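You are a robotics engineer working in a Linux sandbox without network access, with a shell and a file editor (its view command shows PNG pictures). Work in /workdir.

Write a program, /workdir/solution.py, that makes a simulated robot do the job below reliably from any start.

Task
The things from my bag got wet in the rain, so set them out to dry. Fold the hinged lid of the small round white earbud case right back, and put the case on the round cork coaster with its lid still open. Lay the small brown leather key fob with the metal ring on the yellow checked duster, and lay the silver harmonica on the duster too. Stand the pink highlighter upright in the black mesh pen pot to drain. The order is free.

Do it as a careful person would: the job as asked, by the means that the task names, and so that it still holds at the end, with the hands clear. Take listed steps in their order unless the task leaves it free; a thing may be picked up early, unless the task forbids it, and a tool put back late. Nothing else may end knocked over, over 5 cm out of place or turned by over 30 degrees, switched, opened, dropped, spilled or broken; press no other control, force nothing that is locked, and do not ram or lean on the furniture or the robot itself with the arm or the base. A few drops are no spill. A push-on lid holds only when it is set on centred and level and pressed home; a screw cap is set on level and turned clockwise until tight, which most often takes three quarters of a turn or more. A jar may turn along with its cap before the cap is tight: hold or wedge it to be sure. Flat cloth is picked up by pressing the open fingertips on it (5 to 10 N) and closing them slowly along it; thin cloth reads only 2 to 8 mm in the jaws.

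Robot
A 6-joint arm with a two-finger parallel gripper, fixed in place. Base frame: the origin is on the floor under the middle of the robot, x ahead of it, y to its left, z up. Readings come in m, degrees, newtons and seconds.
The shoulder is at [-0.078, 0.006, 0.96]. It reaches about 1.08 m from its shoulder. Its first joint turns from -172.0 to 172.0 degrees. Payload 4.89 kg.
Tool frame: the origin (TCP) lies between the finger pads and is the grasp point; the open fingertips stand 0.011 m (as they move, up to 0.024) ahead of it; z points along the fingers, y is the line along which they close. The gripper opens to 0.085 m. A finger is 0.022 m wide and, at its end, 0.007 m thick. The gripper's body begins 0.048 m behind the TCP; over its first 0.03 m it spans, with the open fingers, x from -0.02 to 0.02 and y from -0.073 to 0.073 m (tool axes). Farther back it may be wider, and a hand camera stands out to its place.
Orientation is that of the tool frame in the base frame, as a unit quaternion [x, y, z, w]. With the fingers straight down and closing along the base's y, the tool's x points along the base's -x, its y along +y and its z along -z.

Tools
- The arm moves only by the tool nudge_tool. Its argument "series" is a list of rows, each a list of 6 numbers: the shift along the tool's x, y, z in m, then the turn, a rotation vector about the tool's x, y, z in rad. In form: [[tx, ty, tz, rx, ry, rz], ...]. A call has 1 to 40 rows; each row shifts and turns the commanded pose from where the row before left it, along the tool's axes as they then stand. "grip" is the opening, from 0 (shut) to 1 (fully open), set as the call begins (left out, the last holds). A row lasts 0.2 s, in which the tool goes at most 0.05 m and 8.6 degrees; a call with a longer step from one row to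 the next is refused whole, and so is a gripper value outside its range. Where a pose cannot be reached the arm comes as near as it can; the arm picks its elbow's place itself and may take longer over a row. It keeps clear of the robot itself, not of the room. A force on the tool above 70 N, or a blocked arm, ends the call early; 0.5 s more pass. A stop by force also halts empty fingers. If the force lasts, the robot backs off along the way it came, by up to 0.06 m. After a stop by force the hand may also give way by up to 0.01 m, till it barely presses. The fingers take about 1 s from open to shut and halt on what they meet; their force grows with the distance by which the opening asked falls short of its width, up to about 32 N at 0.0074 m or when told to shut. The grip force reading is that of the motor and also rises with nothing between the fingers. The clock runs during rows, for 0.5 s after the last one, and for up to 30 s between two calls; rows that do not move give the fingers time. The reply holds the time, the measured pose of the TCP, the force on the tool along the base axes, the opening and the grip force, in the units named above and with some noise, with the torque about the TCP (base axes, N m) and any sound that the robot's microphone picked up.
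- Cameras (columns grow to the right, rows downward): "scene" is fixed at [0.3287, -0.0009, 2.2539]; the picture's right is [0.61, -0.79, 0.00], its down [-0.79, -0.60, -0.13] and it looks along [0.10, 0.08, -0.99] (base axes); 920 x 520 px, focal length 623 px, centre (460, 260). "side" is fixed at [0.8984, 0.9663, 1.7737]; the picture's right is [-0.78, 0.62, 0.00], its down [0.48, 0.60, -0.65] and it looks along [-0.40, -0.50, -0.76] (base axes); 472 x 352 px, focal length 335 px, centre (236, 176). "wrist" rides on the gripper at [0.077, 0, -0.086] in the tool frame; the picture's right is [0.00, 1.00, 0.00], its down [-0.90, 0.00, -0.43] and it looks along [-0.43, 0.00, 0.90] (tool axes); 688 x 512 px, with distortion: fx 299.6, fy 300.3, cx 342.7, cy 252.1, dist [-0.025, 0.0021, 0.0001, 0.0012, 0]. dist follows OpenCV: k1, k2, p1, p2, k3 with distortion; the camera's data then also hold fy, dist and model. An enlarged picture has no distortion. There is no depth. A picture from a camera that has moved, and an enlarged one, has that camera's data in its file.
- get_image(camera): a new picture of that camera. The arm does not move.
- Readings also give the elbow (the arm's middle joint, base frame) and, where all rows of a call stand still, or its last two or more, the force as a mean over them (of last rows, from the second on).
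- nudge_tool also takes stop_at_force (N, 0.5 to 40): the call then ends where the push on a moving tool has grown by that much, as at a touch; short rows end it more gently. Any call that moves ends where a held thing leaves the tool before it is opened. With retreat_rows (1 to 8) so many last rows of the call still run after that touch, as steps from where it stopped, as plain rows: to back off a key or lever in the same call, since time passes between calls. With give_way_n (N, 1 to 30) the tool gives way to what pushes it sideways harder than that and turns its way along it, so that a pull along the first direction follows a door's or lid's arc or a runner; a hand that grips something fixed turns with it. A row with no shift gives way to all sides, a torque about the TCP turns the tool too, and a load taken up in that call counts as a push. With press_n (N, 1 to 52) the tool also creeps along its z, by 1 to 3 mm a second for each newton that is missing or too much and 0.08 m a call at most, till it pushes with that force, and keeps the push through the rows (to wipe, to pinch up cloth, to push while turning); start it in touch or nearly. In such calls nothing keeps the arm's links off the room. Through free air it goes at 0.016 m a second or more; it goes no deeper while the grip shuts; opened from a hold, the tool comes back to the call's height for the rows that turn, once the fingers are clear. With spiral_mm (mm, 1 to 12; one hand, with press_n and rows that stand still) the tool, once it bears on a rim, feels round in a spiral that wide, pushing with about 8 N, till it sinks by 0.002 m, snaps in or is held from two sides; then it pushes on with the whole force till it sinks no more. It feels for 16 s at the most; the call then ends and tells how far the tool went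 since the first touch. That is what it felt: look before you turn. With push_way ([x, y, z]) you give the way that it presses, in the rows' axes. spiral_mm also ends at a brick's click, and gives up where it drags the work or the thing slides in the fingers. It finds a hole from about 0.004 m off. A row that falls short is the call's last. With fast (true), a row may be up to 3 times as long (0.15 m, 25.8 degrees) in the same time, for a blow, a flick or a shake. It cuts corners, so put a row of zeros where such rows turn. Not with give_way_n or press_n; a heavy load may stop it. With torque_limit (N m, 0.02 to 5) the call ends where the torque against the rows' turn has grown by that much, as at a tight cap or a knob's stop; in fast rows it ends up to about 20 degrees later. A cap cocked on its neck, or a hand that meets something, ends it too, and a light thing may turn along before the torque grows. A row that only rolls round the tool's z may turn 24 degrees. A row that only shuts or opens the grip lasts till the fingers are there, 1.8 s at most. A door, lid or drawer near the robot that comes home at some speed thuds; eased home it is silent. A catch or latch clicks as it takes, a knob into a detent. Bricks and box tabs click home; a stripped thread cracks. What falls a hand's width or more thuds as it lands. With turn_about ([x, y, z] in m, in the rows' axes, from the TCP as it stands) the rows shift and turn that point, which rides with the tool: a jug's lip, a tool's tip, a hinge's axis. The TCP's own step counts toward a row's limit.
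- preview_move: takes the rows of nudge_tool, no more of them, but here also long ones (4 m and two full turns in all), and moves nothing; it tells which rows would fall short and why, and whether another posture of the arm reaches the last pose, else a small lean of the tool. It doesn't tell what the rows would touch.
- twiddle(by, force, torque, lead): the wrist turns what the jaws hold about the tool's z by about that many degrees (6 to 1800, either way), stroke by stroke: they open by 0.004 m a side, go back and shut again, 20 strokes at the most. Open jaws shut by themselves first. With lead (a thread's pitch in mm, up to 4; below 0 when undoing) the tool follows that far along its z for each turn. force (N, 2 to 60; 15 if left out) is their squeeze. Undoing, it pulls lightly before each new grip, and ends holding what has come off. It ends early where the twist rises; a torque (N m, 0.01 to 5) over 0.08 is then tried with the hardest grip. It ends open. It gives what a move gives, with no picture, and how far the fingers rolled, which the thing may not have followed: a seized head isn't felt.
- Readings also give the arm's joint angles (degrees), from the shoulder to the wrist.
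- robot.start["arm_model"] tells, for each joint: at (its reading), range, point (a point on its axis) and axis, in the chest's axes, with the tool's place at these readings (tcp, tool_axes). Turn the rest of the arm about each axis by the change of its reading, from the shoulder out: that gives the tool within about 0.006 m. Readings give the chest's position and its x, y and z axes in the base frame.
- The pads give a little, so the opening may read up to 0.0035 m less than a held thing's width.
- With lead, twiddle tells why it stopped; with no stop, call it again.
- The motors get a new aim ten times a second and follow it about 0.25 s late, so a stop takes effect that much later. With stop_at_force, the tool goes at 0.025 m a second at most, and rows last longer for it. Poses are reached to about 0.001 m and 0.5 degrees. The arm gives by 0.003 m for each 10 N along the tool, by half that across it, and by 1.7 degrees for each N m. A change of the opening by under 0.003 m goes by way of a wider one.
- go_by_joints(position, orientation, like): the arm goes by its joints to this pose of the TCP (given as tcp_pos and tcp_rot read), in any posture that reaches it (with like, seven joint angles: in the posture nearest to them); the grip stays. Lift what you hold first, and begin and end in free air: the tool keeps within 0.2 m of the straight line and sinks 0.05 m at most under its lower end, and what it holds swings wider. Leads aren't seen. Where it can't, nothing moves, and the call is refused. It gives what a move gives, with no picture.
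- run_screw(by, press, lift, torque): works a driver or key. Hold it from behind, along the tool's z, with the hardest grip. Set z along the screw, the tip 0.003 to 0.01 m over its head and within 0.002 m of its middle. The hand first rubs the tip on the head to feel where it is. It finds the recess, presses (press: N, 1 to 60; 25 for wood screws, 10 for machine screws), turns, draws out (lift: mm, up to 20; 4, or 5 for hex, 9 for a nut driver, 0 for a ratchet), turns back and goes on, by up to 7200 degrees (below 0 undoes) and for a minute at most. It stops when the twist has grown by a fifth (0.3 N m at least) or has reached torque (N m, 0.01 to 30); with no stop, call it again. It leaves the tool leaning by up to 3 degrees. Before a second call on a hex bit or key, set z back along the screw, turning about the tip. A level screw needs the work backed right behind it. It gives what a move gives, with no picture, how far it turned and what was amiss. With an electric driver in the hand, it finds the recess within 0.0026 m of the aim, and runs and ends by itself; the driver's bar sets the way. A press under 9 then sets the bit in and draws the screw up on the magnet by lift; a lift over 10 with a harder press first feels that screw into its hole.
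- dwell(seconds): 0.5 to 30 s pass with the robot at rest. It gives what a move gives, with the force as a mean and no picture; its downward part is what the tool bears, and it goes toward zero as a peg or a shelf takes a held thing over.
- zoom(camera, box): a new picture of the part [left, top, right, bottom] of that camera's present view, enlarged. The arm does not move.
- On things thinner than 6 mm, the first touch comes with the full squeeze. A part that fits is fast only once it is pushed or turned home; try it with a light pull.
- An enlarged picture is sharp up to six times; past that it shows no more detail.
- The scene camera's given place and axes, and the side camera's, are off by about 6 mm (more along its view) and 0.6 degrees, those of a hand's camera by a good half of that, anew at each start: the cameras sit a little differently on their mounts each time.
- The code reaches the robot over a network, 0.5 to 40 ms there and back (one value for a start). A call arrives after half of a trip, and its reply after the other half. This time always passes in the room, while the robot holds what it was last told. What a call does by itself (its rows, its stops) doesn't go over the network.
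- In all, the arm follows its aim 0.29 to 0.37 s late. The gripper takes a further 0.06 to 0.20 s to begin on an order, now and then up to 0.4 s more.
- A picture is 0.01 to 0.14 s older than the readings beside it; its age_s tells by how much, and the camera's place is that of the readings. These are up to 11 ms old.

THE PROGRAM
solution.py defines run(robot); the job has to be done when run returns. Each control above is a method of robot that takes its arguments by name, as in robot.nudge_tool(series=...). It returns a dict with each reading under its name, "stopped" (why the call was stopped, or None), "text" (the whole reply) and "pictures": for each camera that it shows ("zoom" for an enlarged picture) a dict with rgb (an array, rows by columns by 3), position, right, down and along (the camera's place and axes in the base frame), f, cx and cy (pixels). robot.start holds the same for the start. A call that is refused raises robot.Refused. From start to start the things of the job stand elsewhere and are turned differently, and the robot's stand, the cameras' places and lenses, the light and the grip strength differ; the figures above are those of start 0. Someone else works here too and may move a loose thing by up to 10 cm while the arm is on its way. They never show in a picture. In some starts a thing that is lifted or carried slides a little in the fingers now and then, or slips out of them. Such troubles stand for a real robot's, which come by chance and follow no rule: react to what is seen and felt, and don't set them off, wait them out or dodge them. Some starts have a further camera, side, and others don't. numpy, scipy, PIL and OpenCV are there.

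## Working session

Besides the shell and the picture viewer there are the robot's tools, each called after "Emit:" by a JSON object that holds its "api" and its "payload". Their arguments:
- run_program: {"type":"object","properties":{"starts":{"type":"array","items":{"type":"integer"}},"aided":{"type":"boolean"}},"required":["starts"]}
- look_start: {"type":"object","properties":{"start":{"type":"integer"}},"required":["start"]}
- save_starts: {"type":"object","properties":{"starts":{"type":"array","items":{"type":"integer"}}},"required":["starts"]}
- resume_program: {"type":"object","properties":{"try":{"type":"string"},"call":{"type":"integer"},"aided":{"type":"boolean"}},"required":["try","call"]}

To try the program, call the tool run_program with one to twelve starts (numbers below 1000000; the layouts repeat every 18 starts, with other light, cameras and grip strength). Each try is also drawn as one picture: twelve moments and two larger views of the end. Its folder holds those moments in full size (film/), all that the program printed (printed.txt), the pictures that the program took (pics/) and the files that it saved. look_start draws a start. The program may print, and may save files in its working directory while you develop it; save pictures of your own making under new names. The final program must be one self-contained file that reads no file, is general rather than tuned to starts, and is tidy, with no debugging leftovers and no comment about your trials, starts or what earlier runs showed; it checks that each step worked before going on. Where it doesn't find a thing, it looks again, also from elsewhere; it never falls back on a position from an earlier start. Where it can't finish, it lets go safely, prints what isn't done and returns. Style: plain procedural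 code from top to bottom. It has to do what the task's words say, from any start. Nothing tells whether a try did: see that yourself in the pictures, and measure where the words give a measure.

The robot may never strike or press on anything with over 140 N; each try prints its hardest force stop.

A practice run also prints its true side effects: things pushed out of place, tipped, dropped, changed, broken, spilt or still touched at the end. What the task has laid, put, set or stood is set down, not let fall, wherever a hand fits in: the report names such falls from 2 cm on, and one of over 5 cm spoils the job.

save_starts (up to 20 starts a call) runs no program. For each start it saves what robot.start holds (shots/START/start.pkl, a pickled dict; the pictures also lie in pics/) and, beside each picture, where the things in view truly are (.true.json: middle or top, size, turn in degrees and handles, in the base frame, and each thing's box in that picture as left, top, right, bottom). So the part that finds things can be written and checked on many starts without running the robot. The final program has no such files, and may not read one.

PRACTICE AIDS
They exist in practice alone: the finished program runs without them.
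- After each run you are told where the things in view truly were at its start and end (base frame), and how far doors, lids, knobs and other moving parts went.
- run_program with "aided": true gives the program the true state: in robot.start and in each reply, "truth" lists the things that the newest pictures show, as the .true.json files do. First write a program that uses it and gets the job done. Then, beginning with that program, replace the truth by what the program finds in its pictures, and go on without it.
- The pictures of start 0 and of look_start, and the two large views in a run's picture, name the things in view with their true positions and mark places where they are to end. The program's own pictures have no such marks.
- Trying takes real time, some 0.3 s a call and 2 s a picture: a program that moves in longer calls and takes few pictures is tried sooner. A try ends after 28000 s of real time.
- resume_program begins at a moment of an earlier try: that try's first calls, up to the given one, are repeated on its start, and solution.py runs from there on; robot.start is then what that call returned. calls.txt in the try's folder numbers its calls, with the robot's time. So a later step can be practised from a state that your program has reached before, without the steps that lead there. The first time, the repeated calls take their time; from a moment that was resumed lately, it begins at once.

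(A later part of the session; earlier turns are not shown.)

```bash
cd /workdir; cat > dump.py <<'E'
import pickle,json,glob,sys
import numpy as np
for i in range(18):
    s=pickle.load(open(f'shots/{i}/start.pkl','rb'))
    print('==',i,s['tcp_pos'],s['tcp_rot'],s['joint angles'],s['chest position'],{c:(np.round(p['position'],2).tolist(),p['f'],p['rgb'].shape[:2]) for c,p in s['pictures'].items()})
    T={}
    for f in sorted(glob.glob(f'shots/{i}/pics/*.true.json')):
        for t in json.load(open(f))['things']:
            T.setdefault(t['name'],t); T[t['name']].setdefault('cams',[]).append(f.split('_')[-1][:2])
    for n,t in T.items():
        if n.endswith(' key'): continue
        print('  ',n,{k:v for k,v in t.items() if k not in('name','box','own_corners','moves')})
E
python3 dump.py; python3 -c "help('modules')" 2>/dev/null | tail -90 | head -0; python3 -c "import sklearn"; python3 -c "import torch"; python3 -c "import matplotlib"; python3 --version
```

```text
== 0 [-0.0531, 0.5042, 1.0708] [0.0, 1.0, 0.0, 0.0] [87.6, 1.9, 0.0, 98.7, 100.6, 90.0, 87.6] [-0.0001, 0.0001, 0.9601] {'scene': ([0.33, -0.0, 2.25], 622.8, (520, 920)), 'wrist': ([-0.13, 0.5, 1.16], 299.6, (512, 688)), 'side': ([0.9, 0.97, 1.77], 334.7, (352, 472))}
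   earbud case lid {'centre': [0.311, 0.912, 0.796], 'handles': [[0.313, 0.93, 0.802]], 'axis': [0.99, -0.1, 0.0], 'pivot': [0.31, 0.899, 0.78], 'now': 29.7, 'shut_open': [0.0, 105.0], 'cams': ['sc', 'si', 'wr']}
   earbud case {'centre': [0.312, 0.918, 0.767], 'size': [0.038, 0.038, 0.027], 'yaw': 174.0, 'tilt': 0, 'foot_top_z': [0.753, 0.78], 'cams': ['sc', 'si', 'wr']}
   coaster {'centre': [0.347, 0.524, 0.753], 'size': [0.1, 0.1, 0.006], 'yaw': -7.0, 'tilt': 0, 'foot_top_z': [0.75, 0.756], 'cams': ['sc', 'si', 'wr']}
   key fob {'centre': [0.509, 0.813, 0.756], 'size': [0.046, 0.053, 0.008], 'yaw': 179.0, 'tilt': 1, 'foot_top_z': [0.751, 0.76], 'cams': ['sc', 'si', 'wr']}
   duster {'centre': [0.449, 0.275, 0.751], 'corners': [[0.551, 0.379, 0.753], [0.336, 0.375, 0.752], [0.338, 0.155, 0.751], [0.553, 0.16, 0.753]], 'top_z': 0.754, 'lies_open': 1.0, 'cams': ['sc', 'si', 'wr']}
   harmonica {'centre': [0.438, 0.471, 0.76], 'size': [0.102, 0.028, 0.021], 'yaw': 83.0, 'tilt': 0, 'foot_top_z': [0.75, 0.771], 'cams': ['sc', 'si', 'wr']}
   highlighter {'centre': [0.443, 0.632, 0.758], 'size': [0.122, 0.017, 0.017], 'yaw': 84.0, 'tilt': 0, 'foot_top_z': [0.75, 0.767], 'cams': ['sc', 'si', 'wr']}
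   pen pot {'centre': [0.563, 0.548, 0.799], 'size': [0.08, 0.08, 0.098], 'yaw': 53.0, 'tilt': 0, 'foot_top_z': [0.75, 0.848], 'cams': ['sc', 'si', 'wr']}
== 1 [0.2595, 0.4986, 1.1055] [0.0, 1.0, 0.0, 0.0] [53.7, 4.0, 0.0, 91.3, 95.3, 90.0, 53.7] [0.0001, -0.0001, 0.9598] {'scene': ([0.57, 0.16, 2.26], 356.2, (520, 920)), 'wrist': ([0.18, 0.5, 1.19], 299.6, (512, 688)), 'side': ([0.57, 0.8, 2.02], 253.1, (352, 472))}
   earbud case lid {'centre': [0.192, 0.65, 0.796], 'handles': [[0.207, 0.659, 0.802]], 'axis': [0.54, -0.84, 0.0], 'pivot': [0.181, 0.643, 0.78], 'now': 29.7, 'shut_open': [0.0, 105.0], 'cams': ['sc', 'si', 'wr']}
   earbud case {'centre': [0.197, 0.653, 0.767], 'size': [0.038, 0.038, 0.027], 'yaw': 123.0, 'tilt': 0, 'foot_top_z': [0.753, 0.78], 'cams': ['sc', 'si', 'wr']}
   coaster {'centre': [0.397, 0.353, 0.753], 'size': [0.1, 0.1, 0.006], 'yaw': 73.0, 'tilt': 0, 'foot_top_z': [0.75, 0.756], 'cams': ['sc', 'si', 'wr']}
   key fob {'centre': [0.496, 0.847, 0.756], 'size': [0.046, 0.053, 0.008], 'yaw': -72.0, 'tilt': 1, 'foot_top_z': [0.751, 0.76], 'cams': ['sc', 'si', 'wr']}
   duster {'centre': [0.449, 0.175, 0.751], 'corners': [[0.551, 0.279, 0.753], [0.336, 0.275, 0.752], [0.338, 0.055, 0.751], [0.553, 0.06, 0.753]], 'top_z': 0.754, 'lies_open': 1.0, 'cams': ['sc', 'si', 'wr']}
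   harmonica {'centre': [0.652, 0.465, 0.76], 'size': [0.102, 0.028, 0.021], 'yaw': 112.0, 'tilt': 0, 'foot_top_z': [0.75, 0.771], 'cams': ['sc', 'si', 'wr']}
   highlighter {'centre': [0.394, 0.569, 0.758], 'size': [0.122, 0.017, 0.017], 'yaw': -172.0, 'tilt': 0, 'foot_top_z': [0.75, 0.767], 'cams': ['sc', 'si', 'wr']}
   pen pot {'centre': [0.543, 0.462, 0.799], 'size': [0.08, 0.08, 0.098], 'yaw': 176.0, 'tilt': 0, 'foot_top_z': [0.75, 0.848], 'cams': ['sc', 'si', 'wr']}
== 2 [0.5834, 0.1938, 1.0784] [0.0, 1.0, 0.0, 0.0] [6.4, 7.4, 0.0, 91.6, 98.9, 90.0, 6.4] [-0.0, 0.0, 0.96] {'scene': ([0.55, 0.32, 2.14], 393.0, (520, 920)), 'wrist': ([0.51, 0.19, 1.16], 299.6, (512, 688)), 'side': ([0.51, 1.01, 2.2], 336.3, (352, 472))}
   earbud case lid {'centre': [0.34, 0.746, 0.796], 'handles': [[0.328, 0.759, 0.802]], 'axis': [0.74, 0.67, 0.0], 'pivot': [0.349, 0.736, 0.78], 'now': 29.7, 'shut_open': [0.0, 105.0], 'cams': ['sc', 'si', 'wr']}
   coaster {'centre': [0.434, 0.468, 0.753], 'size': [0.1, 0.1, 0.006], 'yaw': -151.0, 'tilt': 0, 'foot_top_z': [0.75, 0.756], 'cams': ['sc', 'si', 'wr']}
   key fob {'centre': [0.411, 0.76, 0.756], 'size': [0.046, 0.053, 0.008], 'yaw': 44.0, 'tilt': 1, 'foot_top_z': [0.751, 0.76], 'cams': ['sc', 'si', 'wr']}
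   duster {'centre': [0.499, 0.275, 0.751], 'corners': [[0.601, 0.379, 0.753], [0.386, 0.375, 0.752], [0.388, 0.155, 0.751], [0.603, 0.16, 0.753]], 'top_z': 0.754, 'lies_open': 1.0, 'cams': ['sc', 'si', 'wr']}
   harmonica {'centre': [0.705, 0.589, 0.76], 'size': [0.102, 0.028, 0.021], 'yaw': 134.0, 'tilt': 0, 'foot_top_z': [0.75, 0.771], 'cams': ['sc', 'si', 'wr']}
   highlighter {'centre': [0.508, 0.601, 0.758], 'size': [0.122, 0.017, 0.017], 'yaw': 13.0, 'tilt': 0, 'foot_top_z': [0.75, 0.767], 'cams': ['sc', 'si', 'wr']}
   pen pot {'centre': [0.572, 0.477, 0.799], 'size': [0.08, 0.08, 0.098], 'yaw': -88.0, 'tilt': 0, 'foot_top_z': [0.75, 0.848], 'cams': ['sc', 'si', 'wr']}
   main fader {'centre': [0.678, 0.288, 0.802], 'handles': [[0.678, 0.288, 0.802]], 'axis': [1.0, 0.0, 0.0], 'now': 0.0, 'shut_open': [0.0, 0.06], 'cams': ['sc', 'si', 'wr']}
   aa battery {'centre': [0.652, 0.2, 0.757], 'size': [0.05, 0.014, 0.015], 'yaw': 70.0, 'tilt': 13, 'foot_top_z': [0.748, 0.766], 'cams': ['sc', 'sc', 'si', 'si', 'wr', 'wr']}
   computer fader {'centre': [0.678, 0.35, 0.802], 'handles': [[0.678, 0.35, 0.802]], 'axis': [1.0, 0.0, 0.0], 'now': 0.0, 'shut_open': [0.0, 0.06], 'cams': ['sc', 'si', 'wr']}
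   left charger spring {'centre': [0.695, 0.12, 0.771], 'axis': [-1.0, 0.0, 0.0], 'now': -0.0, 'shut_open': [0.0, 0.004], 'cams': ['sc', 'si', 'wr']}
   right charger spring {'centre': [0.695, 0.08, 0.771], 'axis': [-1.0, 0.0, 0.0], 'now': -0.0, 'shut_open': [0.0, 0.004], 'cams': ['sc', 'si', 'wr']}
   keyboard fader {'centre': [0.678, 0.394, 0.802], 'handles': [[0.678, 0.394, 0.802]], 'axis': [1.0, 0.0, 0.0], 'now': 0.0, 'shut_open': [0.0, 0.06], 'cams': ['sc', 'si', 'wr']}
   crumpled paper {'centre': [0.656, 0.037, 0.769], 'size': [0.051, 0.049, 0.037], 'yaw': 0.0, 'tilt': 0, 'foot_top_z': [0.75, 0.787], 'cams': ['sc', 'si', 'wr']}
   battery charger {'centre': [0.72, 0.1, 0.763], 'size': [0.08, 0.11, 0.027], 'yaw': -90.0, 'tilt': 0, 'foot_top_z': [0.75, 0.777], 'cams': ['sc', 'si', 'wr']}
== 3 [0.1971, 0.5483, 1.0886] [0.0, 1.0, 0.0, 0.0] [62.3, 8.2, 0.0, 89.2, 97.4, 90.0, 62.3] [0.0, -0.0002, 0.96] {'scene': ([0.53, 0.02, 2.25], 395.7, (520, 920)), 'wrist': ([0.12, 0.55, 1.17], 299.6, (512, 688)), 'side': ([0.21, 0.89, 2.0], 252.2, (352, 472))}
   earbud case lid {'centre': [0.201, 0.732, 0.796], 'handles': [[0.19, 0.746, 0.802]], 'axis': [0.8, 0.6, 0.0], 'pivot': [0.208, 0.722, 0.78], 'now': 29.7, 'shut_open': [0.0, 105.0], 'cams': ['sc', 'si', 'wr']}
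   earbud case {'centre': [0.197, 0.737, 0.767], 'size': [0.038, 0.038, 0.027], 'yaw': -143.0, 'tilt': 0, 'foot_top_z': [0.753, 0.78], 'cams': ['sc', 'si', 'wr']}
   coaster {'centre': [0.48, 0.508, 0.753], 'size': [0.1, 0.1, 0.006], 'yaw': -91.0, 'tilt': 0, 'foot_top_z': [0.75, 0.756], 'cams': ['sc', 'si', 'wr']}
   key fob {'centre': [0.343, 0.94, 0.756], 'size': [0.046, 0.053, 0.008], 'yaw': 90.0, 'tilt': 1, 'foot_top_z': [0.751, 0.76], 'cams': ['sc', 'si', 'wr']}
   duster {'centre': [0.499, 0.275, 0.751], 'corners': [[0.601, 0.379, 0.753], [0.386, 0.375, 0.752], [0.388, 0.155, 0.751], [0.603, 0.16, 0.753]], 'top_z': 0.754, 'lies_open': 1.0, 'cams': ['sc', 'si', 'wr']}
   harmonica {'centre': [0.767, 0.532, 0.76], 'size': [0.102, 0.028, 0.021], 'yaw': -80.0, 'tilt': 0, 'foot_top_z': [0.75, 0.771], 'cams': ['sc', 'si', 'wr']}
   highlighter {'centre': [0.49, 0.583, 0.758], 'size': [0.122, 0.017, 0.017], 'yaw': 179.0, 'tilt': 0, 'foot_top_z': [0.75, 0.767], 'cams': ['sc', 'si', 'wr']}
   pen pot {'centre': [0.623, 0.655, 0.799], 'size': [0.08, 0.08, 0.098], 'yaw': 146.0, 'tilt': 0, 'foot_top_z': [0.75, 0.848], 'cams': ['sc', 'si', 'wr']}
== 4 [0.3617, 0.388, 1.0956] [0.0, 1.0, 0.0, 0.0] [36.3, -2.2, 0.0, 99.1, 96.9, 90.0, 36.3] [-0.0001, -0.0001, 0.9601] {'scene': ([0.83, 0.08, 2.12], 566.6, (520, 920)), 'wrist': ([0.29, 0.39, 1.18], 299.6, (512, 688)), 'side': ([0.75, 0.75, 1.92], 299.7, (352, 472))}
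   earbud case lid {'centre': [0.148, 0.791, 0.796], 'handles': [[0.165, 0.786, 0.802]], 'axis': [-0.27, -0.96, 0.0], 'pivot': [0.136, 0.794, 0.78], 'now': 29.7, 'shut_open': [0.0, 105.0], 'cams': ['sc', 'si', 'wr']}
   earbud case {'centre': [0.154, 0.789, 0.767], 'size': [0.038, 0.038, 0.027], 'yaw': 74.0, 'tilt': 0, 'foot_top_z': [0.753, 0.78], 'cams': ['sc', 'si', 'wr']}
   coaster {'centre': [0.351, 0.476, 0.753], 'size': [0.1, 0.1, 0.006], 'yaw': 159.0, 'tilt': 0, 'foot_top_z': [0.75, 0.756], 'cams': ['sc', 'si', 'wr']}
   key fob {'centre': [0.315, 0.77, 0.756], 'size': [0.046, 0.053, 0.008], 'yaw': -139.0, 'tilt': 1, 'foot_top_z': [0.751, 0.76], 'cams': ['sc', 'si', 'wr']}
   duster {'centre': [0.449, 0.275, 0.751], 'corners': [[0.551, 0.379, 0.753], [0.336, 0.375, 0.752], [0.338, 0.155, 0.751], [0.553, 0.16, 0.753]], 'top_z': 0.754, 'lies_open': 1.0, 'cams': ['sc', 'si', 'wr']}
   harmonica {'centre': [0.56, 0.631, 0.76], 'size': [0.102, 0.028, 0.021], 'yaw': 10.0, 'tilt': 0, 'foot_top_z': [0.75, 0.771], 'cams': ['sc', 'si', 'wr']}
   highlighter {'centre': [0.441, 0.635, 0.758], 'size': [0.122, 0.017, 0.017], 'yaw': -101.0, 'tilt': 0, 'foot_top_z': [0.75, 0.767], 'cams': ['sc', 'si', 'wr']}
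   pen pot {'centre': [0.68, 0.583, 0.799], 'size': [0.08, 0.08, 0.098], 'yaw': 65.0, 'tilt': 0, 'foot_top_z': [0.75, 0.848], 'cams': ['sc', 'si', 'wr']}
   keyboard fader {'centre': [0.628, 0.394, 0.802], 'handles': [[0.628, 0.394, 0.802]], 'axis': [1.0, 0.0, 0.0], 'now': 0.0, 'shut_open': [0.0, 0.06], 'cams': ['sc', 'si', 'wr']}
   computer fader {'centre': [0.628, 0.35, 0.802], 'handles': [[0.628, 0.35, 0.802]], 'axis': [1.0, 0.0, 0.0], 'now': 0.0, 'shut_open': [0.0, 0.06], 'cams': ['sc', 'si', 'wr']}
   microphone fader {'centre': [0.628, 0.438, 0.802], 'handles': [[0.628, 0.438, 0.802]], 'axis': [1.0, 0.0, 0.0], 'now': 0.0, 'shut_open': [0.0, 0.06], 'cams': ['sc', 'si', 'wr']}
   main fader {'centre': [0.628, 0.288, 0.802], 'handles': [[0.628, 0.288, 0.802]], 'axis': [1.0, 0.0, 0.0], 'now': 0.0, 'shut_open': [0.0, 0.06], 'cams': ['sc', 'si', 'wr']}
== 5 [0.0104, 0.5603, 1.1455] [0.0, 1.0, 0.0, 0.0] [81.3, 7.3, 0.0, 81.8, 89.2, 90.0, 81.3] [0.0, 0.0002, 0.96] {'scene': ([0.72, 0.17, 2.13], 540.2, (520, 920)), 'wrist': ([-0.07, 0.56, 1.23], 299.6, (512, 688)), 'side': ([-0.58, 0.1, 1.74], 331.6, (352, 472))}
   earbud case lid {'centre': [0.256, 0.778, 0.796], 'handles': [[0.245, 0.792, 0.802]], 'axis': [0.78, 0.63, 0.0], 'pivot': [0.264, 0.768, 0.78], 'now': 29.7, 'shut_open': [0.0, 105.0], 'cams': ['sc', 'si', 'wr']}
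   earbud case {'centre': [0.252, 0.783, 0.767], 'size': [0.038, 0.038, 0.027], 'yaw': -141.0, 'tilt': 0, 'foot_top_z': [0.753, 0.78], 'cams': ['sc', 'si', 'wr']}
   coaster {'centre': [0.407, 0.521, 0.753], 'size': [0.1, 0.1, 0.006], 'yaw': 0.0, 'tilt': 0, 'foot_top_z': [0.75, 0.756], 'cams': ['sc', 'si', 'wr']}
   key fob {'centre': [0.174, 0.75, 0.756], 'size': [0.046, 0.053, 0.008], 'yaw': -178.0, 'tilt': 1, 'foot_top_z': [0.751, 0.76], 'cams': ['sc', 'si', 'wr']}
   duster {'centre': [0.449, 0.275, 0.751], 'corners': [[0.551, 0.379, 0.753], [0.336, 0.375, 0.752], [0.338, 0.155, 0.751], [0.553, 0.16, 0.753]], 'top_z': 0.754, 'lies_open': 1.0, 'cams': ['sc', 'si', 'wr']}
   harmonica {'centre': [0.655, 0.537, 0.76], 'size': [0.102, 0.028, 0.021], 'yaw': 112.0, 'tilt': 0, 'foot_top_z': [0.75, 0.771], 'cams': ['sc', 'si', 'wr']}
   highlighter {'centre': [0.483, 0.642, 0.758], 'size': [0.122, 0.017, 0.017], 'yaw': -164.0, 'tilt': 0, 'foot_top_z': [0.75, 0.767], 'cams': ['sc', 'si', 'wr']}
   pen pot {'centre': [0.513, 0.506, 0.799], 'size': [0.08, 0.08, 0.098], 'yaw': -178.0, 'tilt': 0, 'foot_top_z': [0.75, 0.848], 'cams': ['sc', 'si', 'wr']}
== 6 [0.3693, 0.4055, 1.0751] [0.0, 1.0, 0.0, 0.0] [37.4, 0.8, 0.0, 99.1, 100.0, 90.0, 37.4] [-0.0002, -0.0001, 0.9599] {'scene': ([0.54, 0.07, 2.25], 610.5, (520, 920)), 'wrist': ([0.29, 0.41, 1.16], 299.6, (512, 688)), 'side': ([-0.68, 0.18, 1.63], 333.2, (352, 472))}
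   earbud case lid {'centre': [0.303, 0.755, 0.796], 'handles': [[0.319, 0.747, 0.802]], 'axis': [-0.42, -0.91, 0.0], 'pivot': [0.291, 0.76, 0.78], 'now': 29.7, 'shut_open': [0.0, 105.0], 'cams': ['sc', 'si', 'wr']}
   earbud case {'centre': [0.308, 0.752, 0.767], 'size': [0.038, 0.038, 0.027], 'yaw': 65.0, 'tilt': 0, 'foot_top_z': [0.753, 0.78], 'cams': ['sc', 'si', 'wr']}
   coaster {'centre': [0.41, 0.527, 0.753], 'size': [0.1, 0.1, 0.006], 'yaw': 117.0, 'tilt': 0, 'foot_top_z': [0.75, 0.756], 'cams': ['sc', 'si', 'wr']}
   key fob {'centre': [0.491, 0.916, 0.756], 'size': [0.046, 0.053, 0.008], 'yaw': -32.0, 'tilt': 1, 'foot_top_z': [0.751, 0.76], 'cams': ['sc', 'si', 'wr']}
   duster {'centre': [0.449, 0.275, 0.751], 'corners': [[0.551, 0.379, 0.753], [0.336, 0.375, 0.752], [0.338, 0.155, 0.751], [0.553, 0.16, 0.753]], 'top_z': 0.754, 'lies_open': 1.0, 'cams': ['sc', 'si', 'wr']}
   harmonica {'centre': [0.54, 0.66, 0.76], 'size': [0.102, 0.028, 0.021], 'yaw': 0.0, 'tilt': 0, 'foot_top_z': [0.75, 0.771], 'cams': ['sc', 'si', 'wr']}
   highlighter {'centre': [0.4, 0.63, 0.758], 'size': [0.122, 0.017, 0.017], 'yaw': 0.0, 'tilt': 0, 'foot_top_z': [0.75, 0.767], 'cams': ['sc', 'si', 'wr']}
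   pen pot {'centre': [0.624, 0.572, 0.799], 'size': [0.08, 0.08, 0.098], 'yaw': 167.0, 'tilt': 0, 'foot_top_z': [0.75, 0.848], 'cams': ['sc', 'si', 'wr']}
   keyboard fader {'centre': [0.628, 0.394, 0.802], 'handles': [[0.628, 0.394, 0.802]], 'axis': [1.0, 0.0, 0.0], 'now': 0.0, 'shut_open': [0.0, 0.06], 'cams': ['sc', 'si', 'wr']}
   microphone fader {'centre': [0.628, 0.438, 0.802], 'handles': [[0.628, 0.438, 0.802]], 'axis': [1.0, 0.0, 0.0], 'now': 0.0, 'shut_open': [0.0, 0.06], 'cams': ['sc', 'si', 'wr']}
   computer fader {'centre': [0.628, 0.35, 0.802], 'handles': [[0.628, 0.35, 0.802]], 'axis': [1.0, 0.0, 0.0], 'now': 0.0, 'shut_open': [0.0, 0.06], 'cams': ['sc', 'si', 'wr']}
   main fader {'centre': [0.628, 0.288, 0.802], 'handles': [[0.628, 0.288, 0.802]], 'axis': [1.0, 0.0, 0.0], 'now': 0.0, 'shut_open': [0.0, 0.06], 'cams': ['sc', 'si', 'wr']}
   aa battery {'centre': [0.602, 0.2, 0.757], 'size': [0.05, 0.014, 0.015], 'yaw': 70.0, 'tilt': 13, 'foot_top_z': [0.748, 0.766], 'cams': ['sc', 'si', 'wr']}
== 7 [0.2243, 0.4382, 1.1376] [0.0, 1.0, 0.0, 0.0] [52.8, -5.9, 0.0, 96.3, 90.5, 90.0, 52.8] [0.0, -0.0, 0.9598] {'scene': ([0.63, 0.29, 2.2], 464.0, (520, 920)), 'wrist': ([0.15, 0.44, 1.22], 299.6, (512, 688)), 'side': ([0.93, -1.22, 1.8], 457.9, (352, 472))}
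   earbud case lid {'centre': [0.332, 0.757, 0.796], 'handles': [[0.314, 0.755, 0.802]], 'axis': [-0.11, 0.99, 0.0], 'pivot': [0.345, 0.758, 0.78], 'now': 29.7, 'shut_open': [0.0, 105.0], 'cams': ['sc', 'si', 'wr']}
   earbud case {'centre': [0.326, 0.756, 0.767], 'size': [0.038, 0.038, 0.027], 'yaw': -84.0, 'tilt': 0, 'foot_top_z': [0.753, 0.78], 'cams': ['sc', 'si', 'wr']}
< truncated lines 83-129 >
...'tilt': 0, 'foot_top_z': [0.75, 0.771], 'cams': ['sc', 'si', 'wr']}
   highlighter {'centre': [0.387, 0.546, 0.758], 'size': [0.122, 0.017, 0.017], 'yaw': 17.0, 'tilt': 0, 'foot_top_z': [0.75, 0.767], 'cams': ['sc', 'si', 'wr']}
   pen pot {'centre': [0.553, 0.465, 0.799], 'size': [0.08, 0.08, 0.098], 'yaw': -4.0, 'tilt': 0, 'foot_top_z': [0.75, 0.848], 'cams': ['sc', 'si', 'wr']}
   remote back button {'centre': [0.187, 0.793, 0.77], 'handles': [[0.187, 0.793, 0.772]], 'axis': [0.0, 0.0, -1.0], 'now': -0.0, 'shut_open': [0.0, 0.001], 'cams': ['sc', 'si', 'wr']}
   remote menu button {'centre': [0.197, 0.8, 0.77], 'handles': [[0.197, 0.8, 0.772]], 'axis': [0.0, 0.0, -1.0], 'now': -0.0, 'shut_open': [0.0, 0.001], 'cams': ['sc', 'si', 'wr']}
   remote info button {'centre': [0.207, 0.808, 0.77], 'handles': [[0.207, 0.808, 0.772]], 'axis': [0.0, 0.0, -1.0], 'now': -0.0, 'shut_open': [0.0, 0.001], 'cams': ['sc', 'si', 'wr']}
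   remote left button {'centre': [0.177, 0.807, 0.77], 'handles': [[0.177, 0.807, 0.772]], 'axis': [0.0, 0.0, -1.0], 'now': -0.0, 'shut_open': [0.0, 0.001], 'cams': ['sc', 'si', 'wr']}
   desk mat {'centre': [0.213, 0.791, 0.751], 'size': [0.7, 0.349, 0.003], 'yaw': 0.0, 'tilt': 0, 'foot_top_z': [0.75, 0.753], 'cams': ['sc', 'si', 'wr']}
   remote ok button {'centre': [0.187, 0.815, 0.77], 'handles': [[0.187, 0.815, 0.772]], 'axis': [0.0, 0.0, -1.0], 'now': -0.0, 'shut_open': [0.0, 0.001], 'cams': ['sc', 'si', 'wr']}
   remote right button {'centre': [0.197, 0.822, 0.77], 'handles': [[0.197, 0.822, 0.772]], 'axis': [0.0, 0.0, -1.0], 'now': -0.0, 'shut_open': [0.0, 0.001], 'cams': ['sc', 'si', 'wr']}
   remote volume down button {'centre': [0.166, 0.821, 0.77], 'handles': [[0.166, 0.821, 0.772]], 'axis': [0.0, 0.0, -1.0], 'now': -0.0, 'shut_open': [0.0, 0.001], 'cams': ['sc', 'si', 'wr']}
== 12 [0.209, 0.5124, 1.1681] [0.0, 1.0, 0.0, 0.0] [59.2, 3.4, 0.0, 82.8, 86.2, 90.0, 59.2] [-0.0001, 0.0002, 0.9601] {'scene': ([0.74, 0.28, 2.14], 542.1, (520, 920)), 'wrist': ([0.13, 0.51, 1.25], 299.6, (512, 688)), 'side': ([0.35, 0.93, 1.83], 257.7, (352, 472))}
   earbud case lid {'centre': [0.282, 0.784, 0.796], 'handles': [[0.285, 0.801, 0.802]], 'axis': [0.98, -0.19, 0.0], 'pivot': [0.279, 0.772, 0.78], 'now': 29.7, 'shut_open': [0.0, 105.0], 'cams': ['sc', 'si', 'wr']}
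   earbud case {'centre': [0.283, 0.79, 0.767], 'size': [0.038, 0.038, 0.027], 'yaw': 169.0, 'tilt': 0, 'foot_top_z': [0.753, 0.78], 'cams': ['sc', 'si', 'wr']}
   coaster {'centre': [0.407, 0.464, 0.753], 'size': [0.1, 0.1, 0.006], 'yaw': 168.0, 'tilt': 0, 'foot_top_z': [0.75, 0.756], 'cams': ['sc', 'si', 'wr']}
   key fob {'centre': [0.389, 0.747, 0.756], 'size': [0.046, 0.053, 0.008], 'yaw': 26.0, 'tilt': 1, 'foot_top_z': [0.751, 0.76], 'cams': ['sc', 'si', 'wr']}
   duster {'centre': [0.499, 0.275, 0.751], 'corners': [[0.601, 0.379, 0.753], [0.386, 0.375, 0.752], [0.388, 0.155, 0.751], [0.603, 0.16, 0.753]], 'top_z': 0.754, 'lies_open': 1.0, 'cams': ['sc', 'si', 'wr']}
   harmonica {'centre': [0.608, 0.646, 0.76], 'size': [0.102, 0.028, 0.021], 'yaw': 132.0, 'tilt': 0, 'foot_top_z': [0.75, 0.771], 'cams': ['sc', 'si', 'wr']}
   highlighter {'centre': [0.486, 0.584, 0.758], 'size': [0.122, 0.017, 0.017], 'yaw': -177.0, 'tilt': 0, 'foot_top_z': [0.75, 0.767], 'cams': ['sc', 'si', 'wr']}
   pen pot {'centre': [0.657, 0.534, 0.799], 'size': [0.08, 0.08, 0.098], 'yaw': -69.0, 'tilt': 0, 'foot_top_z': [0.75, 0.848], 'cams': ['sc', 'si', 'wr']}
== 13 [0.2767, 0.4504, 1.1421] [0.0, 1.0, 0.0, 0.0] [48.8, -1.4, 0.0, 91.5, 90.1, 90.0, 48.7] [-0.0001, 0.0001, 0.9599] {'scene': ([0.4, 0.2, 2.18], 358.4, (520, 920)), 'wrist': ([0.2, 0.45, 1.23], 299.6, (512, 688)), 'side': ([0.92, 0.85, 1.79], 322.8, (352, 472))}
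   earbud case lid {'centre': [0.257, 0.807, 0.796], 'handles': [[0.248, 0.792, 0.802]], 'axis': [-0.86, 0.52, 0.0], 'pivot': [0.264, 0.818, 0.78], 'now': 29.7, 'shut_open': [0.0, 105.0], 'cams': ['sc', 'si', 'wr']}
   earbud case {'centre': [0.254, 0.802, 0.767], 'size': [0.038, 0.038, 0.027], 'yaw': -31.0, 'tilt': 0, 'foot_top_z': [0.753, 0.78], 'cams': ['sc', 'si', 'wr']}
   coaster {'centre': [0.422, 0.575, 0.753], 'size': [0.1, 0.1, 0.006], 'yaw': -90.0, 'tilt': 0, 'foot_top_z': [0.75, 0.756], 'cams': ['sc', 'si', 'wr']}
   key fob {'centre': [0.456, 0.811, 0.756], 'size': [0.046, 0.053, 0.008], 'yaw': -51.0, 'tilt': 1, 'foot_top_z': [0.751, 0.76], 'cams': ['sc', 'si', 'wr']}
   duster {'centre': [0.449, 0.325, 0.751], 'corners': [[0.551, 0.429, 0.753], [0.336, 0.425, 0.752], [0.338, 0.205, 0.751], [0.553, 0.21, 0.753]], 'top_z': 0.754, 'lies_open': 1.0, 'cams': ['sc', 'si', 'wr']}
   harmonica {'centre': [0.589, 0.71, 0.76], 'size': [0.102, 0.028, 0.021], 'yaw': -62.0, 'tilt': 0, 'foot_top_z': [0.75, 0.771], 'cams': ['sc', 'si', 'wr']}
   highlighter {'centre': [0.47, 0.674, 0.758], 'size': [0.122, 0.017, 0.017], 'yaw': -1.0, 'tilt': 0, 'foot_top_z': [0.75, 0.767], 'cams': ['sc', 'si', 'wr']}
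   pen pot {'centre': [0.598, 0.593, 0.799], 'size': [0.08, 0.08, 0.098], 'yaw': 178.0, 'tilt': 0, 'foot_top_z': [0.75, 0.848], 'cams': ['sc', 'si', 'wr']}
== 14 [-0.0167, 0.49, 1.0893] [0.0, 1.0, 0.001, 0.0] [83.2, -1.5, 0.0, 99.3, 97.9, 90.0, 83.2] [0.0001, 0.0001, 0.96] {'scene': ([0.27, 0.24, 2.21], 569.1, (520, 920)), 'wrist': ([-0.09, 0.49, 1.18], 299.6, (512, 688)), 'side': ([0.48, 0.97, 1.89], 269.3, (352, 472))}
   earbud case lid {'centre': [0.304, 0.805, 0.796], 'handles': [[0.3, 0.822, 0.802]], 'axis': [0.98, 0.21, 0.0], 'pivot': [0.307, 0.793, 0.78], 'now': 29.7, 'shut_open': [0.0, 105.0], 'cams': ['sc', 'si', 'wr']}
   earbud case {'centre': [0.303, 0.811, 0.767], 'size': [0.038, 0.038, 0.027], 'yaw': -168.0, 'tilt': 0, 'foot_top_z': [0.753, 0.78], 'cams': ['sc', 'si', 'wr']}
   coaster {'centre': [0.43, 0.539, 0.753], 'size': [0.1, 0.1, 0.006], 'yaw': -135.0, 'tilt': 0, 'foot_top_z': [0.75, 0.756], 'cams': ['sc', 'si', 'wr']}
   key fob {'centre': [0.366, 0.874, 0.756], 'size': [0.046, 0.053, 0.008], 'yaw': 2.0, 'tilt': 1, 'foot_top_z': [0.751, 0.76], 'cams': ['sc', 'si', 'wr']}
   duster {'centre': [0.499, 0.325, 0.751], 'corners': [[0.601, 0.429, 0.753], [0.386, 0.425, 0.752], [0.388, 0.205, 0.751], [0.603, 0.21, 0.753]], 'top_z': 0.754, 'lies_open': 1.0, 'cams': ['sc', 'si', 'wr']}
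   harmonica {'centre': [0.714, 0.577, 0.76], 'size': [0.102, 0.028, 0.021], 'yaw': 168.0, 'tilt': 0, 'foot_top_z': [0.75, 0.771], 'cams': ['sc', 'si', 'wr']}
   highlighter {'centre': [0.429, 0.644, 0.758], 'size': [0.122, 0.017, 0.017], 'yaw': -180.0, 'tilt': 0, 'foot_top_z': [0.75, 0.767], 'cams': ['sc', 'si', 'wr']}
   pen pot {'centre': [0.617, 0.683, 0.799], 'size': [0.08, 0.08, 0.098], 'yaw': -145.0, 'tilt': 0, 'foot_top_z': [0.75, 0.848], 'cams': ['sc', 'si', 'wr']}
== 15 [0.379, 0.4094, 1.0798] [0.0, 1.0, 0.0, 0.0] [37.1, 2.0, 0.0, 97.3, 99.2, 90.0, 37.1] [0.0001, -0.0, 0.9602] {'scene': ([0.62, 0.44, 2.12], 425.5, (520, 920)), 'wrist': ([0.3, 0.41, 1.17], 299.6, (512, 688)), 'side': ([0.23, 1.06, 2.16], 337.8, (352, 472))}
   earbud case lid {'centre': [0.364, 0.744, 0.796], 'handles': [[0.382, 0.746, 0.802]], 'axis': [0.1, -1.0, 0.0], 'pivot': [0.351, 0.743, 0.78], 'now': 29.7, 'shut_open': [0.0, 105.0], 'cams': ['sc', 'si', 'wr']}
   earbud case {'centre': [0.37, 0.745, 0.767], 'size': [0.038, 0.038, 0.027], 'yaw': 96.0, 'tilt': 0, 'foot_top_z': [0.753, 0.78], 'cams': ['sc', 'si', 'wr']}
   coaster {'centre': [0.417, 0.649, 0.753], 'size': [0.1, 0.1, 0.006], 'yaw': 175.0, 'tilt': 0, 'foot_top_z': [0.75, 0.756], 'cams': ['sc', 'si', 'wr']}
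   key fob {'centre': [0.273, 0.762, 0.756], 'size': [0.046, 0.053, 0.008], 'yaw': 154.0, 'tilt': 1, 'foot_top_z': [0.751, 0.76], 'cams': ['sc', 'si', 'wr']}
   duster {'centre': [0.499, 0.275, 0.751], 'corners': [[0.601, 0.379, 0.753], [0.386, 0.375, 0.752], [0.388, 0.155, 0.751], [0.603, 0.16, 0.753]], 'top_z': 0.754, 'lies_open': 1.0, 'cams': ['sc', 'si', 'wr']}
   harmonica {'centre': [0.733, 0.543, 0.76], 'size': [0.102, 0.028, 0.021], 'yaw': -45.0, 'tilt': 0, 'foot_top_z': [0.75, 0.771], 'cams': ['sc', 'si', 'wr']}
   highlighter {'centre': [0.543, 0.67, 0.758], 'size': [0.122, 0.017, 0.017], 'yaw': 33.0, 'tilt': 0, 'foot_top_z': [0.75, 0.767], 'cams': ['sc', 'si', 'wr']}
   pen pot {'centre': [0.584, 0.55, 0.799], 'size': [0.08, 0.08, 0.098], 'yaw': -40.0, 'tilt': 0, 'foot_top_z': [0.75, 0.848], 'cams': ['sc', 'si', 'wr']}
   keyboard fader {'centre': [0.678, 0.394, 0.802], 'handles': [[0.678, 0.394, 0.802]], 'axis': [1.0, 0.0, 0.0], 'now': 0.0, 'shut_open': [0.0, 0.06], 'cams': ['sc', 'si', 'wr']}
   microphone fader {'centre': [0.678, 0.438, 0.802], 'handles': [[0.678, 0.438, 0.802]], 'axis': [1.0, 0.0, 0.0], 'now': 0.0, 'shut_open': [0.0, 0.06], 'cams': ['sc', 'si', 'wr']}
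   computer fader {'centre': [0.678, 0.35, 0.802], 'handles': [[0.678, 0.35, 0.802]], 'axis': [1.0, 0.0, 0.0], 'now': 0.0, 'shut_open': [0.0, 0.06], 'cams': ['sc', 'si', 'wr']}
   main fader {'centre': [0.678, 0.288, 0.802], 'handles': [[0.678, 0.288, 0.802]], 'axis': [1.0, 0.0, 0.0], 'now': 0.0, 'shut_open': [0.0, 0.06], 'cams': ['sc', 'si', 'wr']}
== 16 [0.6183, 0.1319, 1.144] [0.0, 1.0, 0.0, 0.0] [-0.2, 8.9, 0.0, 80.2, 89.1, 90.0, -0.2] [0.0001, -0.0001, 0.96] {'scene': ([0.39, 0.23, 2.16], 326.5, (520, 920)), 'wrist': ([0.54, 0.13, 1.23], 299.6, (512, 688)), 'side': ([-0.85, 0.55, 1.75], 452.7, (352, 472))}
   earbud case lid {'centre': [0.192, 0.719, 0.796], 'handles': [[0.204, 0.705, 0.802]], 'axis': [-0.76, -0.65, 0.0], 'pivot': [0.184, 0.728, 0.78], 'now': 29.7, 'shut_open': [0.0, 105.0], 'cams': ['sc', 'si', 'wr']}
   earbud case {'centre': [0.196, 0.714, 0.767], 'size': [0.038, 0.038, 0.027], 'yaw': 40.0, 'tilt': 0, 'foot_top_z': [0.753, 0.78], 'cams': ['sc', 'si', 'wr']}
   coaster {'centre': [0.525, 0.448, 0.753], 'size': [0.1, 0.1, 0.006], 'yaw': 0.0, 'tilt': 0, 'foot_top_z': [0.75, 0.756], 'cams': ['sc', 'si', 'wr']}
   key fob {'centre': [0.42, 0.72, 0.756], 'size': [0.046, 0.053, 0.008], 'yaw': -4.0, 'tilt': 1, 'foot_top_z': [0.751, 0.76], 'cams': ['sc', 'si', 'wr']}
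   duster {'centre': [0.499, 0.225, 0.751], 'corners': [[0.601, 0.329, 0.753], [0.386, 0.325, 0.752], [0.388, 0.105, 0.751], [0.603, 0.11, 0.753]], 'top_z': 0.754, 'lies_open': 1.0, 'cams': ['sc', 'si', 'wr']}
   harmonica {'centre': [0.426, 0.579, 0.76], 'size': [0.102, 0.028, 0.021], 'yaw': -13.0, 'tilt': 0, 'foot_top_z': [0.75, 0.771], 'cams': ['sc', 'si', 'wr']}
   highlighter {'centre': [0.428, 0.532, 0.758], 'size': [0.122, 0.017, 0.017], 'yaw': -180.0, 'tilt': 0, 'foot_top_z': [0.75, 0.767], 'cams': ['sc', 'si', 'wr']}
   pen pot {'centre': [0.737, 0.484, 0.799], 'size': [0.08, 0.08, 0.098], 'yaw': -176.0, 'tilt': 0, 'foot_top_z': [0.75, 0.848], 'cams': ['sc', 'si', 'wr']}
   main fader {'centre': [0.678, 0.238, 0.802], 'handles': [[0.678, 0.238, 0.802]], 'axis': [1.0, 0.0, 0.0], 'now': 0.0, 'shut_open': [0.0, 0.06], 'cams': ['sc', 'si', 'wr']}
   computer fader {'centre': [0.678, 0.3, 0.802], 'handles': [[0.678, 0.3, 0.802]], 'axis': [1.0, 0.0, 0.0], 'now': 0.0, 'shut_open': [0.0, 0.06], 'cams': ['sc', 'si', 'wr']}
   aa battery {'centre': [0.652, 0.15, 0.757], 'size': [0.05, 0.014, 0.015], 'yaw': 70.0, 'tilt': 13, 'foot_top_z': [0.748, 0.766], 'cams': ['sc', 'sc', 'si', 'si', 'wr', 'wr']}
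   right charger spring {'centre': [0.695, 0.03, 0.771], 'axis': [-1.0, 0.0, 0.0], 'now': -0.0, 'shut_open': [0.0, 0.004], 'cams': ['sc', 'si', 'wr']}
   battery charger {'centre': [0.72, 0.05, 0.763], 'size': [0.08, 0.11, 0.027], 'yaw': -90.0, 'tilt': 0, 'foot_top_z': [0.75, 0.777], 'cams': ['sc', 'si', 'wr']}
   crumpled paper {'centre': [0.656, -0.013, 0.769], 'size': [0.051, 0.049, 0.037], 'yaw': 0.0, 'tilt': 0, 'foot_top_z': [0.75, 0.787], 'cams': ['sc', 'si', 'wr']}
   keyboard fader {'centre': [0.678, 0.344, 0.802], 'handles': [[0.678, 0.344, 0.802]], 'axis': [1.0, 0.0, 0.0], 'now': 0.0, 'shut_open': [0.0, 0.06], 'cams': ['sc', 'si', 'wr']}
== 17 [0.5544, 0.0772, 1.0689] [0.0, 1.0, 0.0, 0.0] [-6.7, -0.4, 0.0, 101.3, 100.8, 90.0, -6.6] [-0.0001, 0.0, 0.96] {'scene': ([0.27, 0.42, 2.18], 413.5, (520, 920)), 'wrist': ([0.48, 0.08, 1.16], 299.6, (512, 688)), 'side': ([-0.42, 0.96, 2.0], 483.6, (352, 472))}
   earbud case lid {'centre': [0.366, 0.692, 0.796], 'handles': [[0.358, 0.677, 0.802]], 'axis': [-0.89, 0.45, 0.0], 'pivot': [0.371, 0.704, 0.78], 'now': 29.7, 'shut_open': [0.0, 105.0], 'cams': ['sc', 'si', 'wr']}
   earbud case {'centre': [0.363, 0.687, 0.767], 'size': [0.038, 0.038, 0.027], 'yaw': -27.0, 'tilt': 0, 'foot_top_z': [0.753, 0.78], 'cams': ['sc', 'si', 'wr']}
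   coaster {'centre': [0.446, 0.504, 0.753], 'size': [0.1, 0.1, 0.006], 'yaw': -3.0, 'tilt': 0, 'foot_top_z': [0.75, 0.756], 'cams': ['sc', 'si', 'wr']}
   key fob {'centre': [0.301, 0.832, 0.756], 'size': [0.046, 0.053, 0.008], 'yaw': 44.0, 'tilt': 1, 'foot_top_z': [0.751, 0.76], 'cams': ['sc', 'si', 'wr']}
   duster {'centre': [0.449, 0.225, 0.751], 'corners': [[0.551, 0.329, 0.753], [0.336, 0.325, 0.752], [0.338, 0.105, 0.751], [0.553, 0.11, 0.753]], 'top_z': 0.754, 'lies_open': 1.0, 'cams': ['sc', 'si', 'wr']}
   harmonica {'centre': [0.431, 0.624, 0.76], 'size': [0.102, 0.028, 0.021], 'yaw': 170.0, 'tilt': 0, 'foot_top_z': [0.75, 0.771], 'cams': ['sc', 'si', 'wr']}
   highlighter {'centre': [0.4, 0.58, 0.758], 'size': [0.122, 0.017, 0.017], 'yaw': 0.0, 'tilt': 0, 'foot_top_z': [0.75, 0.767], 'cams': ['sc', 'si', 'wr']}
   pen pot {'centre': [0.571, 0.586, 0.799], 'size': [0.08, 0.08, 0.098], 'yaw': 95.0, 'tilt': 0, 'foot_top_z': [0.75, 0.848], 'cams': ['sc', 'si', 'wr']}
   left charger spring {'centre': [0.645, 0.07, 0.771], 'axis': [-1.0, 0.0, 0.0], 'now': -0.0, 'shut_open': [0.0, 0.004], 'cams': ['sc', 'si', 'wr']}
   right charger spring {'centre': [0.645, 0.03, 0.771], 'axis': [-1.0, 0.0, 0.0], 'now': -0.0, 'shut_open': [0.0, 0.004], 'cams': ['sc', 'si', 'wr']}
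   crumpled paper {'centre': [0.606, -0.013, 0.769], 'size': [0.051, 0.049, 0.037], 'yaw': 0.0, 'tilt': 0, 'foot_top_z': [0.75, 0.787], 'cams': ['sc', 'si', 'wr']}
   main fader {'centre': [0.628, 0.238, 0.802], 'handles': [[0.628, 0.238, 0.802]], 'axis': [1.0, 0.0, 0.0], 'now': 0.0, 'shut_open': [0.0, 0.06], 'cams': ['sc', 'si', 'wr']}
   aa battery {'centre': [0.602, 0.15, 0.757], 'size': [0.05, 0.014, 0.015], 'yaw': 70.0, 'tilt': 13, 'foot_top_z': [0.748, 0.766], 'cams': ['sc', 'sc', 'si', 'si', 'wr', 'wr']}
   battery charger {'centre': [0.67, 0.05, 0.763], 'size': [0.08, 0.11, 0.027], 'yaw': -90.0, 'tilt': 0, 'foot_top_z': [0.75, 0.777], 'cams': ['sc', 'si', 'wr']}
   tumbler {'centre': [0.63, -0.09, 0.796], 'size': [0.08, 0.078, 0.092], 'yaw': 0.0, 'tilt': 0, 'foot_top_z': [0.75, 0.842], 'cams': ['sc', 'si', 'wr']}
Python 3.13.15Traceback (most recent call last):
  File "<string>", line 1, in <module>
    import sklearn
ModuleNotFoundError: No module named 'sklearn'
Traceback (most recent call last):
  File "<string>", line 1, in <module>
    import torch
ModuleNotFoundError: No module named 'torch'
Traceback (most recent call last):
  File "<string>", line 1, in <module>
    import matplotlib
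ModuleNotFoundError: No module named 'matplotlib'
```

```bash
cd /workdir; mkdir -p dev view; mv dump.py dev/; cat > dev/common.py <<'E'
import pickle,json,glob,sys
import numpy as np, cv2
def load(i):
    s=pickle.load(open(f'/workdir/shots/{i}/start.pkl','rb'))
    T={}
    for f in sorted(glob.glob(f'/workdir/shots/{i}/pics/*.true.json')):
        for t in json.load(open(f))['things']: T.setdefault(t['name'],t)
    return s,T
def project(p,X):
    d=np.asarray(X,float)-np.array(p['position'])
    z=d@np.array(p['along']); x=d@np.array(p['right'])/z; y=d@np.array(p['down'])/z
    if p.get('dist') is not None:
        k1,k2,p1,p2,k3=p['dist']; r=x*x+y*y; g=1+r*(k1+r*(k2+r*k3))
        x,y=x*g+2*p1*x*y+p2*(r+2*x*x),y*g+p1*(r+2*y*y)+2*p2*x*y
    return np.stack([p['cx']+p['f']*x,p['cy']+p.get('fy',p['f'])*y],-1)
def ortho(p,x0,x1,y0,y1,z,res):
    xs=np.arange(x0,x1,res); ys=np.arange(y1,y0,-res)
    X,Y=np.meshgrid(xs,ys)
    uv=project(p,np.stack([X,Y,np.full_like(X,z)],-1)).astype(np.float32)
    return cv2.remap(p['rgb'],uv[...,0]-.5,uv[...,1]-.5,cv2.INTER_CUBIC)
def save(n,im): cv2.imwrite('/workdir/view/'+n,im[...,::-1] if im.ndim==3 else im)
def grid(ims,n):
    h=max(i.shape[0] for i in ims); w=max(i.shape[1] for i in ims)
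    o=np.zeros((h*((len(ims)+n-1)//n),w*n,3),np.uint8)
    for k,i in enumerate(ims):
        if i.ndim==2: i=np.dstack([i]*3)
        o[k//n*h:k//n*h+i.shape[0],k%n*w:k%n*w+i.shape[1]]=i
    return o
E
cat > dev/a.py <<'E'
from common import *
ims=[]
for i in range(18):
    s,T=load(i)
    print(i,s['tcp_pos'],list(s['pictures'])[2:],' '.join(f"{n[:4]}{T[n]['centre'][:2]}{T[n].get('yaw','')}" for n in ['earbud case','key fob','coaster','harmonica','highlighter','pen pot','duster'] if n in T))
    ims.append(ortho(s['pictures']['scene'],-0.05,0.95,0,1.1,0.755,0.0018))
for k in range(3): save(f'o{k}.jpg',grid(ims[k*6:k*6+6],3))
E
cd dev; python3 a.py
```

```text
0 [-0.0531, 0.5042, 1.0708] ['side'] earb[0.312, 0.918]174.0 key [0.509, 0.813]179.0 coas[0.347, 0.524]-7.0 harm[0.438, 0.471]83.0 high[0.443, 0.632]84.0 pen [0.563, 0.548]53.0 dust[0.449, 0.275]
1 [0.2595, 0.4986, 1.1055] ['side'] earb[0.197, 0.653]123.0 key [0.496, 0.847]-72.0 coas[0.397, 0.353]73.0 harm[0.652, 0.465]112.0 high[0.394, 0.569]-172.0 pen [0.543, 0.462]176.0 dust[0.449, 0.175]
2 [0.5834, 0.1938, 1.0784] ['side'] key [0.411, 0.76]44.0 coas[0.434, 0.468]-151.0 harm[0.705, 0.589]134.0 high[0.508, 0.601]13.0 pen [0.572, 0.477]-88.0 dust[0.499, 0.275]
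3 [0.1971, 0.5483, 1.0886] ['side'] earb[0.197, 0.737]-143.0 key [0.343, 0.94]90.0 coas[0.48, 0.508]-91.0 harm[0.767, 0.532]-80.0 high[0.49, 0.583]179.0 pen [0.623, 0.655]146.0 dust[0.499, 0.275]
4 [0.3617, 0.388, 1.0956] ['side'] earb[0.154, 0.789]74.0 key [0.315, 0.77]-139.0 coas[0.351, 0.476]159.0 harm[0.56, 0.631]10.0 high[0.441, 0.635]-101.0 pen [0.68, 0.583]65.0 dust[0.449, 0.275]
5 [0.0104, 0.5603, 1.1455] ['side'] earb[0.252, 0.783]-141.0 key [0.174, 0.75]-178.0 coas[0.407, 0.521]0.0 harm[0.655, 0.537]112.0 high[0.483, 0.642]-164.0 pen [0.513, 0.506]-178.0 dust[0.449, 0.275]
6 [0.3693, 0.4055, 1.0751] ['side'] earb[0.308, 0.752]65.0 key [0.491, 0.916]-32.0 coas[0.41, 0.527]117.0 harm[0.54, 0.66]0.0 high[0.4, 0.63]0.0 pen [0.624, 0.572]167.0 dust[0.449, 0.275]
7 [0.2243, 0.4382, 1.1376] ['side'] earb[0.326, 0.756]-84.0 key [0.498, 0.831]-47.0 coas[0.471, 0.402]98.0 harm[0.541, 0.542]52.0 high[0.452, 0.595]-109.0 pen [0.683, 0.511]-74.0 dust[0.449, 0.225]
8 [0.035, 0.5629, 1.1523] ['side'] earb[0.281, 0.927]-23.0 key [0.495, 0.905]-89.0 coas[0.417, 0.523]61.0 harm[0.574, 0.631]-9.0 high[0.412, 0.629]-3.0 pen [0.54, 0.5]0.0 dust[0.449, 0.275]
9 [0.0787, 0.5334, 1.1601] ['side'] earb[0.284, 0.916]61.0 key [0.509, 0.861]-154.0 coas[0.422, 0.549]-83.0 harm[0.554, 0.672]-150.0 high[0.476, 0.441]-158.0 pen [0.64, 0.561]-137.0 dust[0.449, 0.275]
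10 [0.5517, 0.078, 1.1314] ['side'] earb[0.329, 0.729]-119.0 key [0.428, 0.736]100.0 coas[0.354, 0.413]108.0 harm[0.694, 0.534]166.0 high[0.43, 0.548]19.0 pen [0.518, 0.443]178.0 dust[0.449, 0.225]
11 [0.2531, 0.5886, 1.0837] ['side'] earb[0.324, 0.808]-23.0 key [0.307, 0.653]28.0 coas[0.38, 0.439]150.0 harm[0.665, 0.448]166.0 high[0.387, 0.546]17.0 pen [0.553, 0.465]-4.0 dust[0.449, 0.175]
12 [0.209, 0.5124, 1.1681] ['side'] earb[0.283, 0.79]169.0 key [0.389, 0.747]26.0 coas[0.407, 0.464]168.0 harm[0.608, 0.646]132.0 high[0.486, 0.584]-177.0 pen [0.657, 0.534]-69.0 dust[0.499, 0.275]
13 [0.2767, 0.4504, 1.1421] ['side'] earb[0.254, 0.802]-31.0 key [0.456, 0.811]-51.0 coas[0.422, 0.575]-90.0 harm[0.589, 0.71]-62.0 high[0.47, 0.674]-1.0 pen [0.598, 0.593]178.0 dust[0.449, 0.325]
14 [-0.0167, 0.49, 1.0893] ['side'] earb[0.303, 0.811]-168.0 key [0.366, 0.874]2.0 coas[0.43, 0.539]-135.0 harm[0.714, 0.577]168.0 high[0.429, 0.644]-180.0 pen [0.617, 0.683]-145.0 dust[0.499, 0.325]
15 [0.379, 0.4094, 1.0798] ['side'] earb[0.37, 0.745]96.0 key [0.273, 0.762]154.0 coas[0.417, 0.649]175.0 harm[0.733, 0.543]-45.0 high[0.543, 0.67]33.0 pen [0.584, 0.55]-40.0 dust[0.499, 0.275]
16 [0.6183, 0.1319, 1.144] ['side'] earb[0.196, 0.714]40.0 key [0.42, 0.72]-4.0 coas[0.525, 0.448]0.0 harm[0.426, 0.579]-13.0 high[0.428, 0.532]-180.0 pen [0.737, 0.484]-176.0 dust[0.499, 0.225]
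17 [0.5544, 0.0772, 1.0689] ['side'] earb[0.363, 0.687]-27.0 key [0.301, 0.832]44.0 coas[0.446, 0.504]-3.0 harm[0.431, 0.624]170.0 high[0.4, 0.58]0.0 pen [0.571, 0.586]95.0 dust[0.449, 0.225]
```

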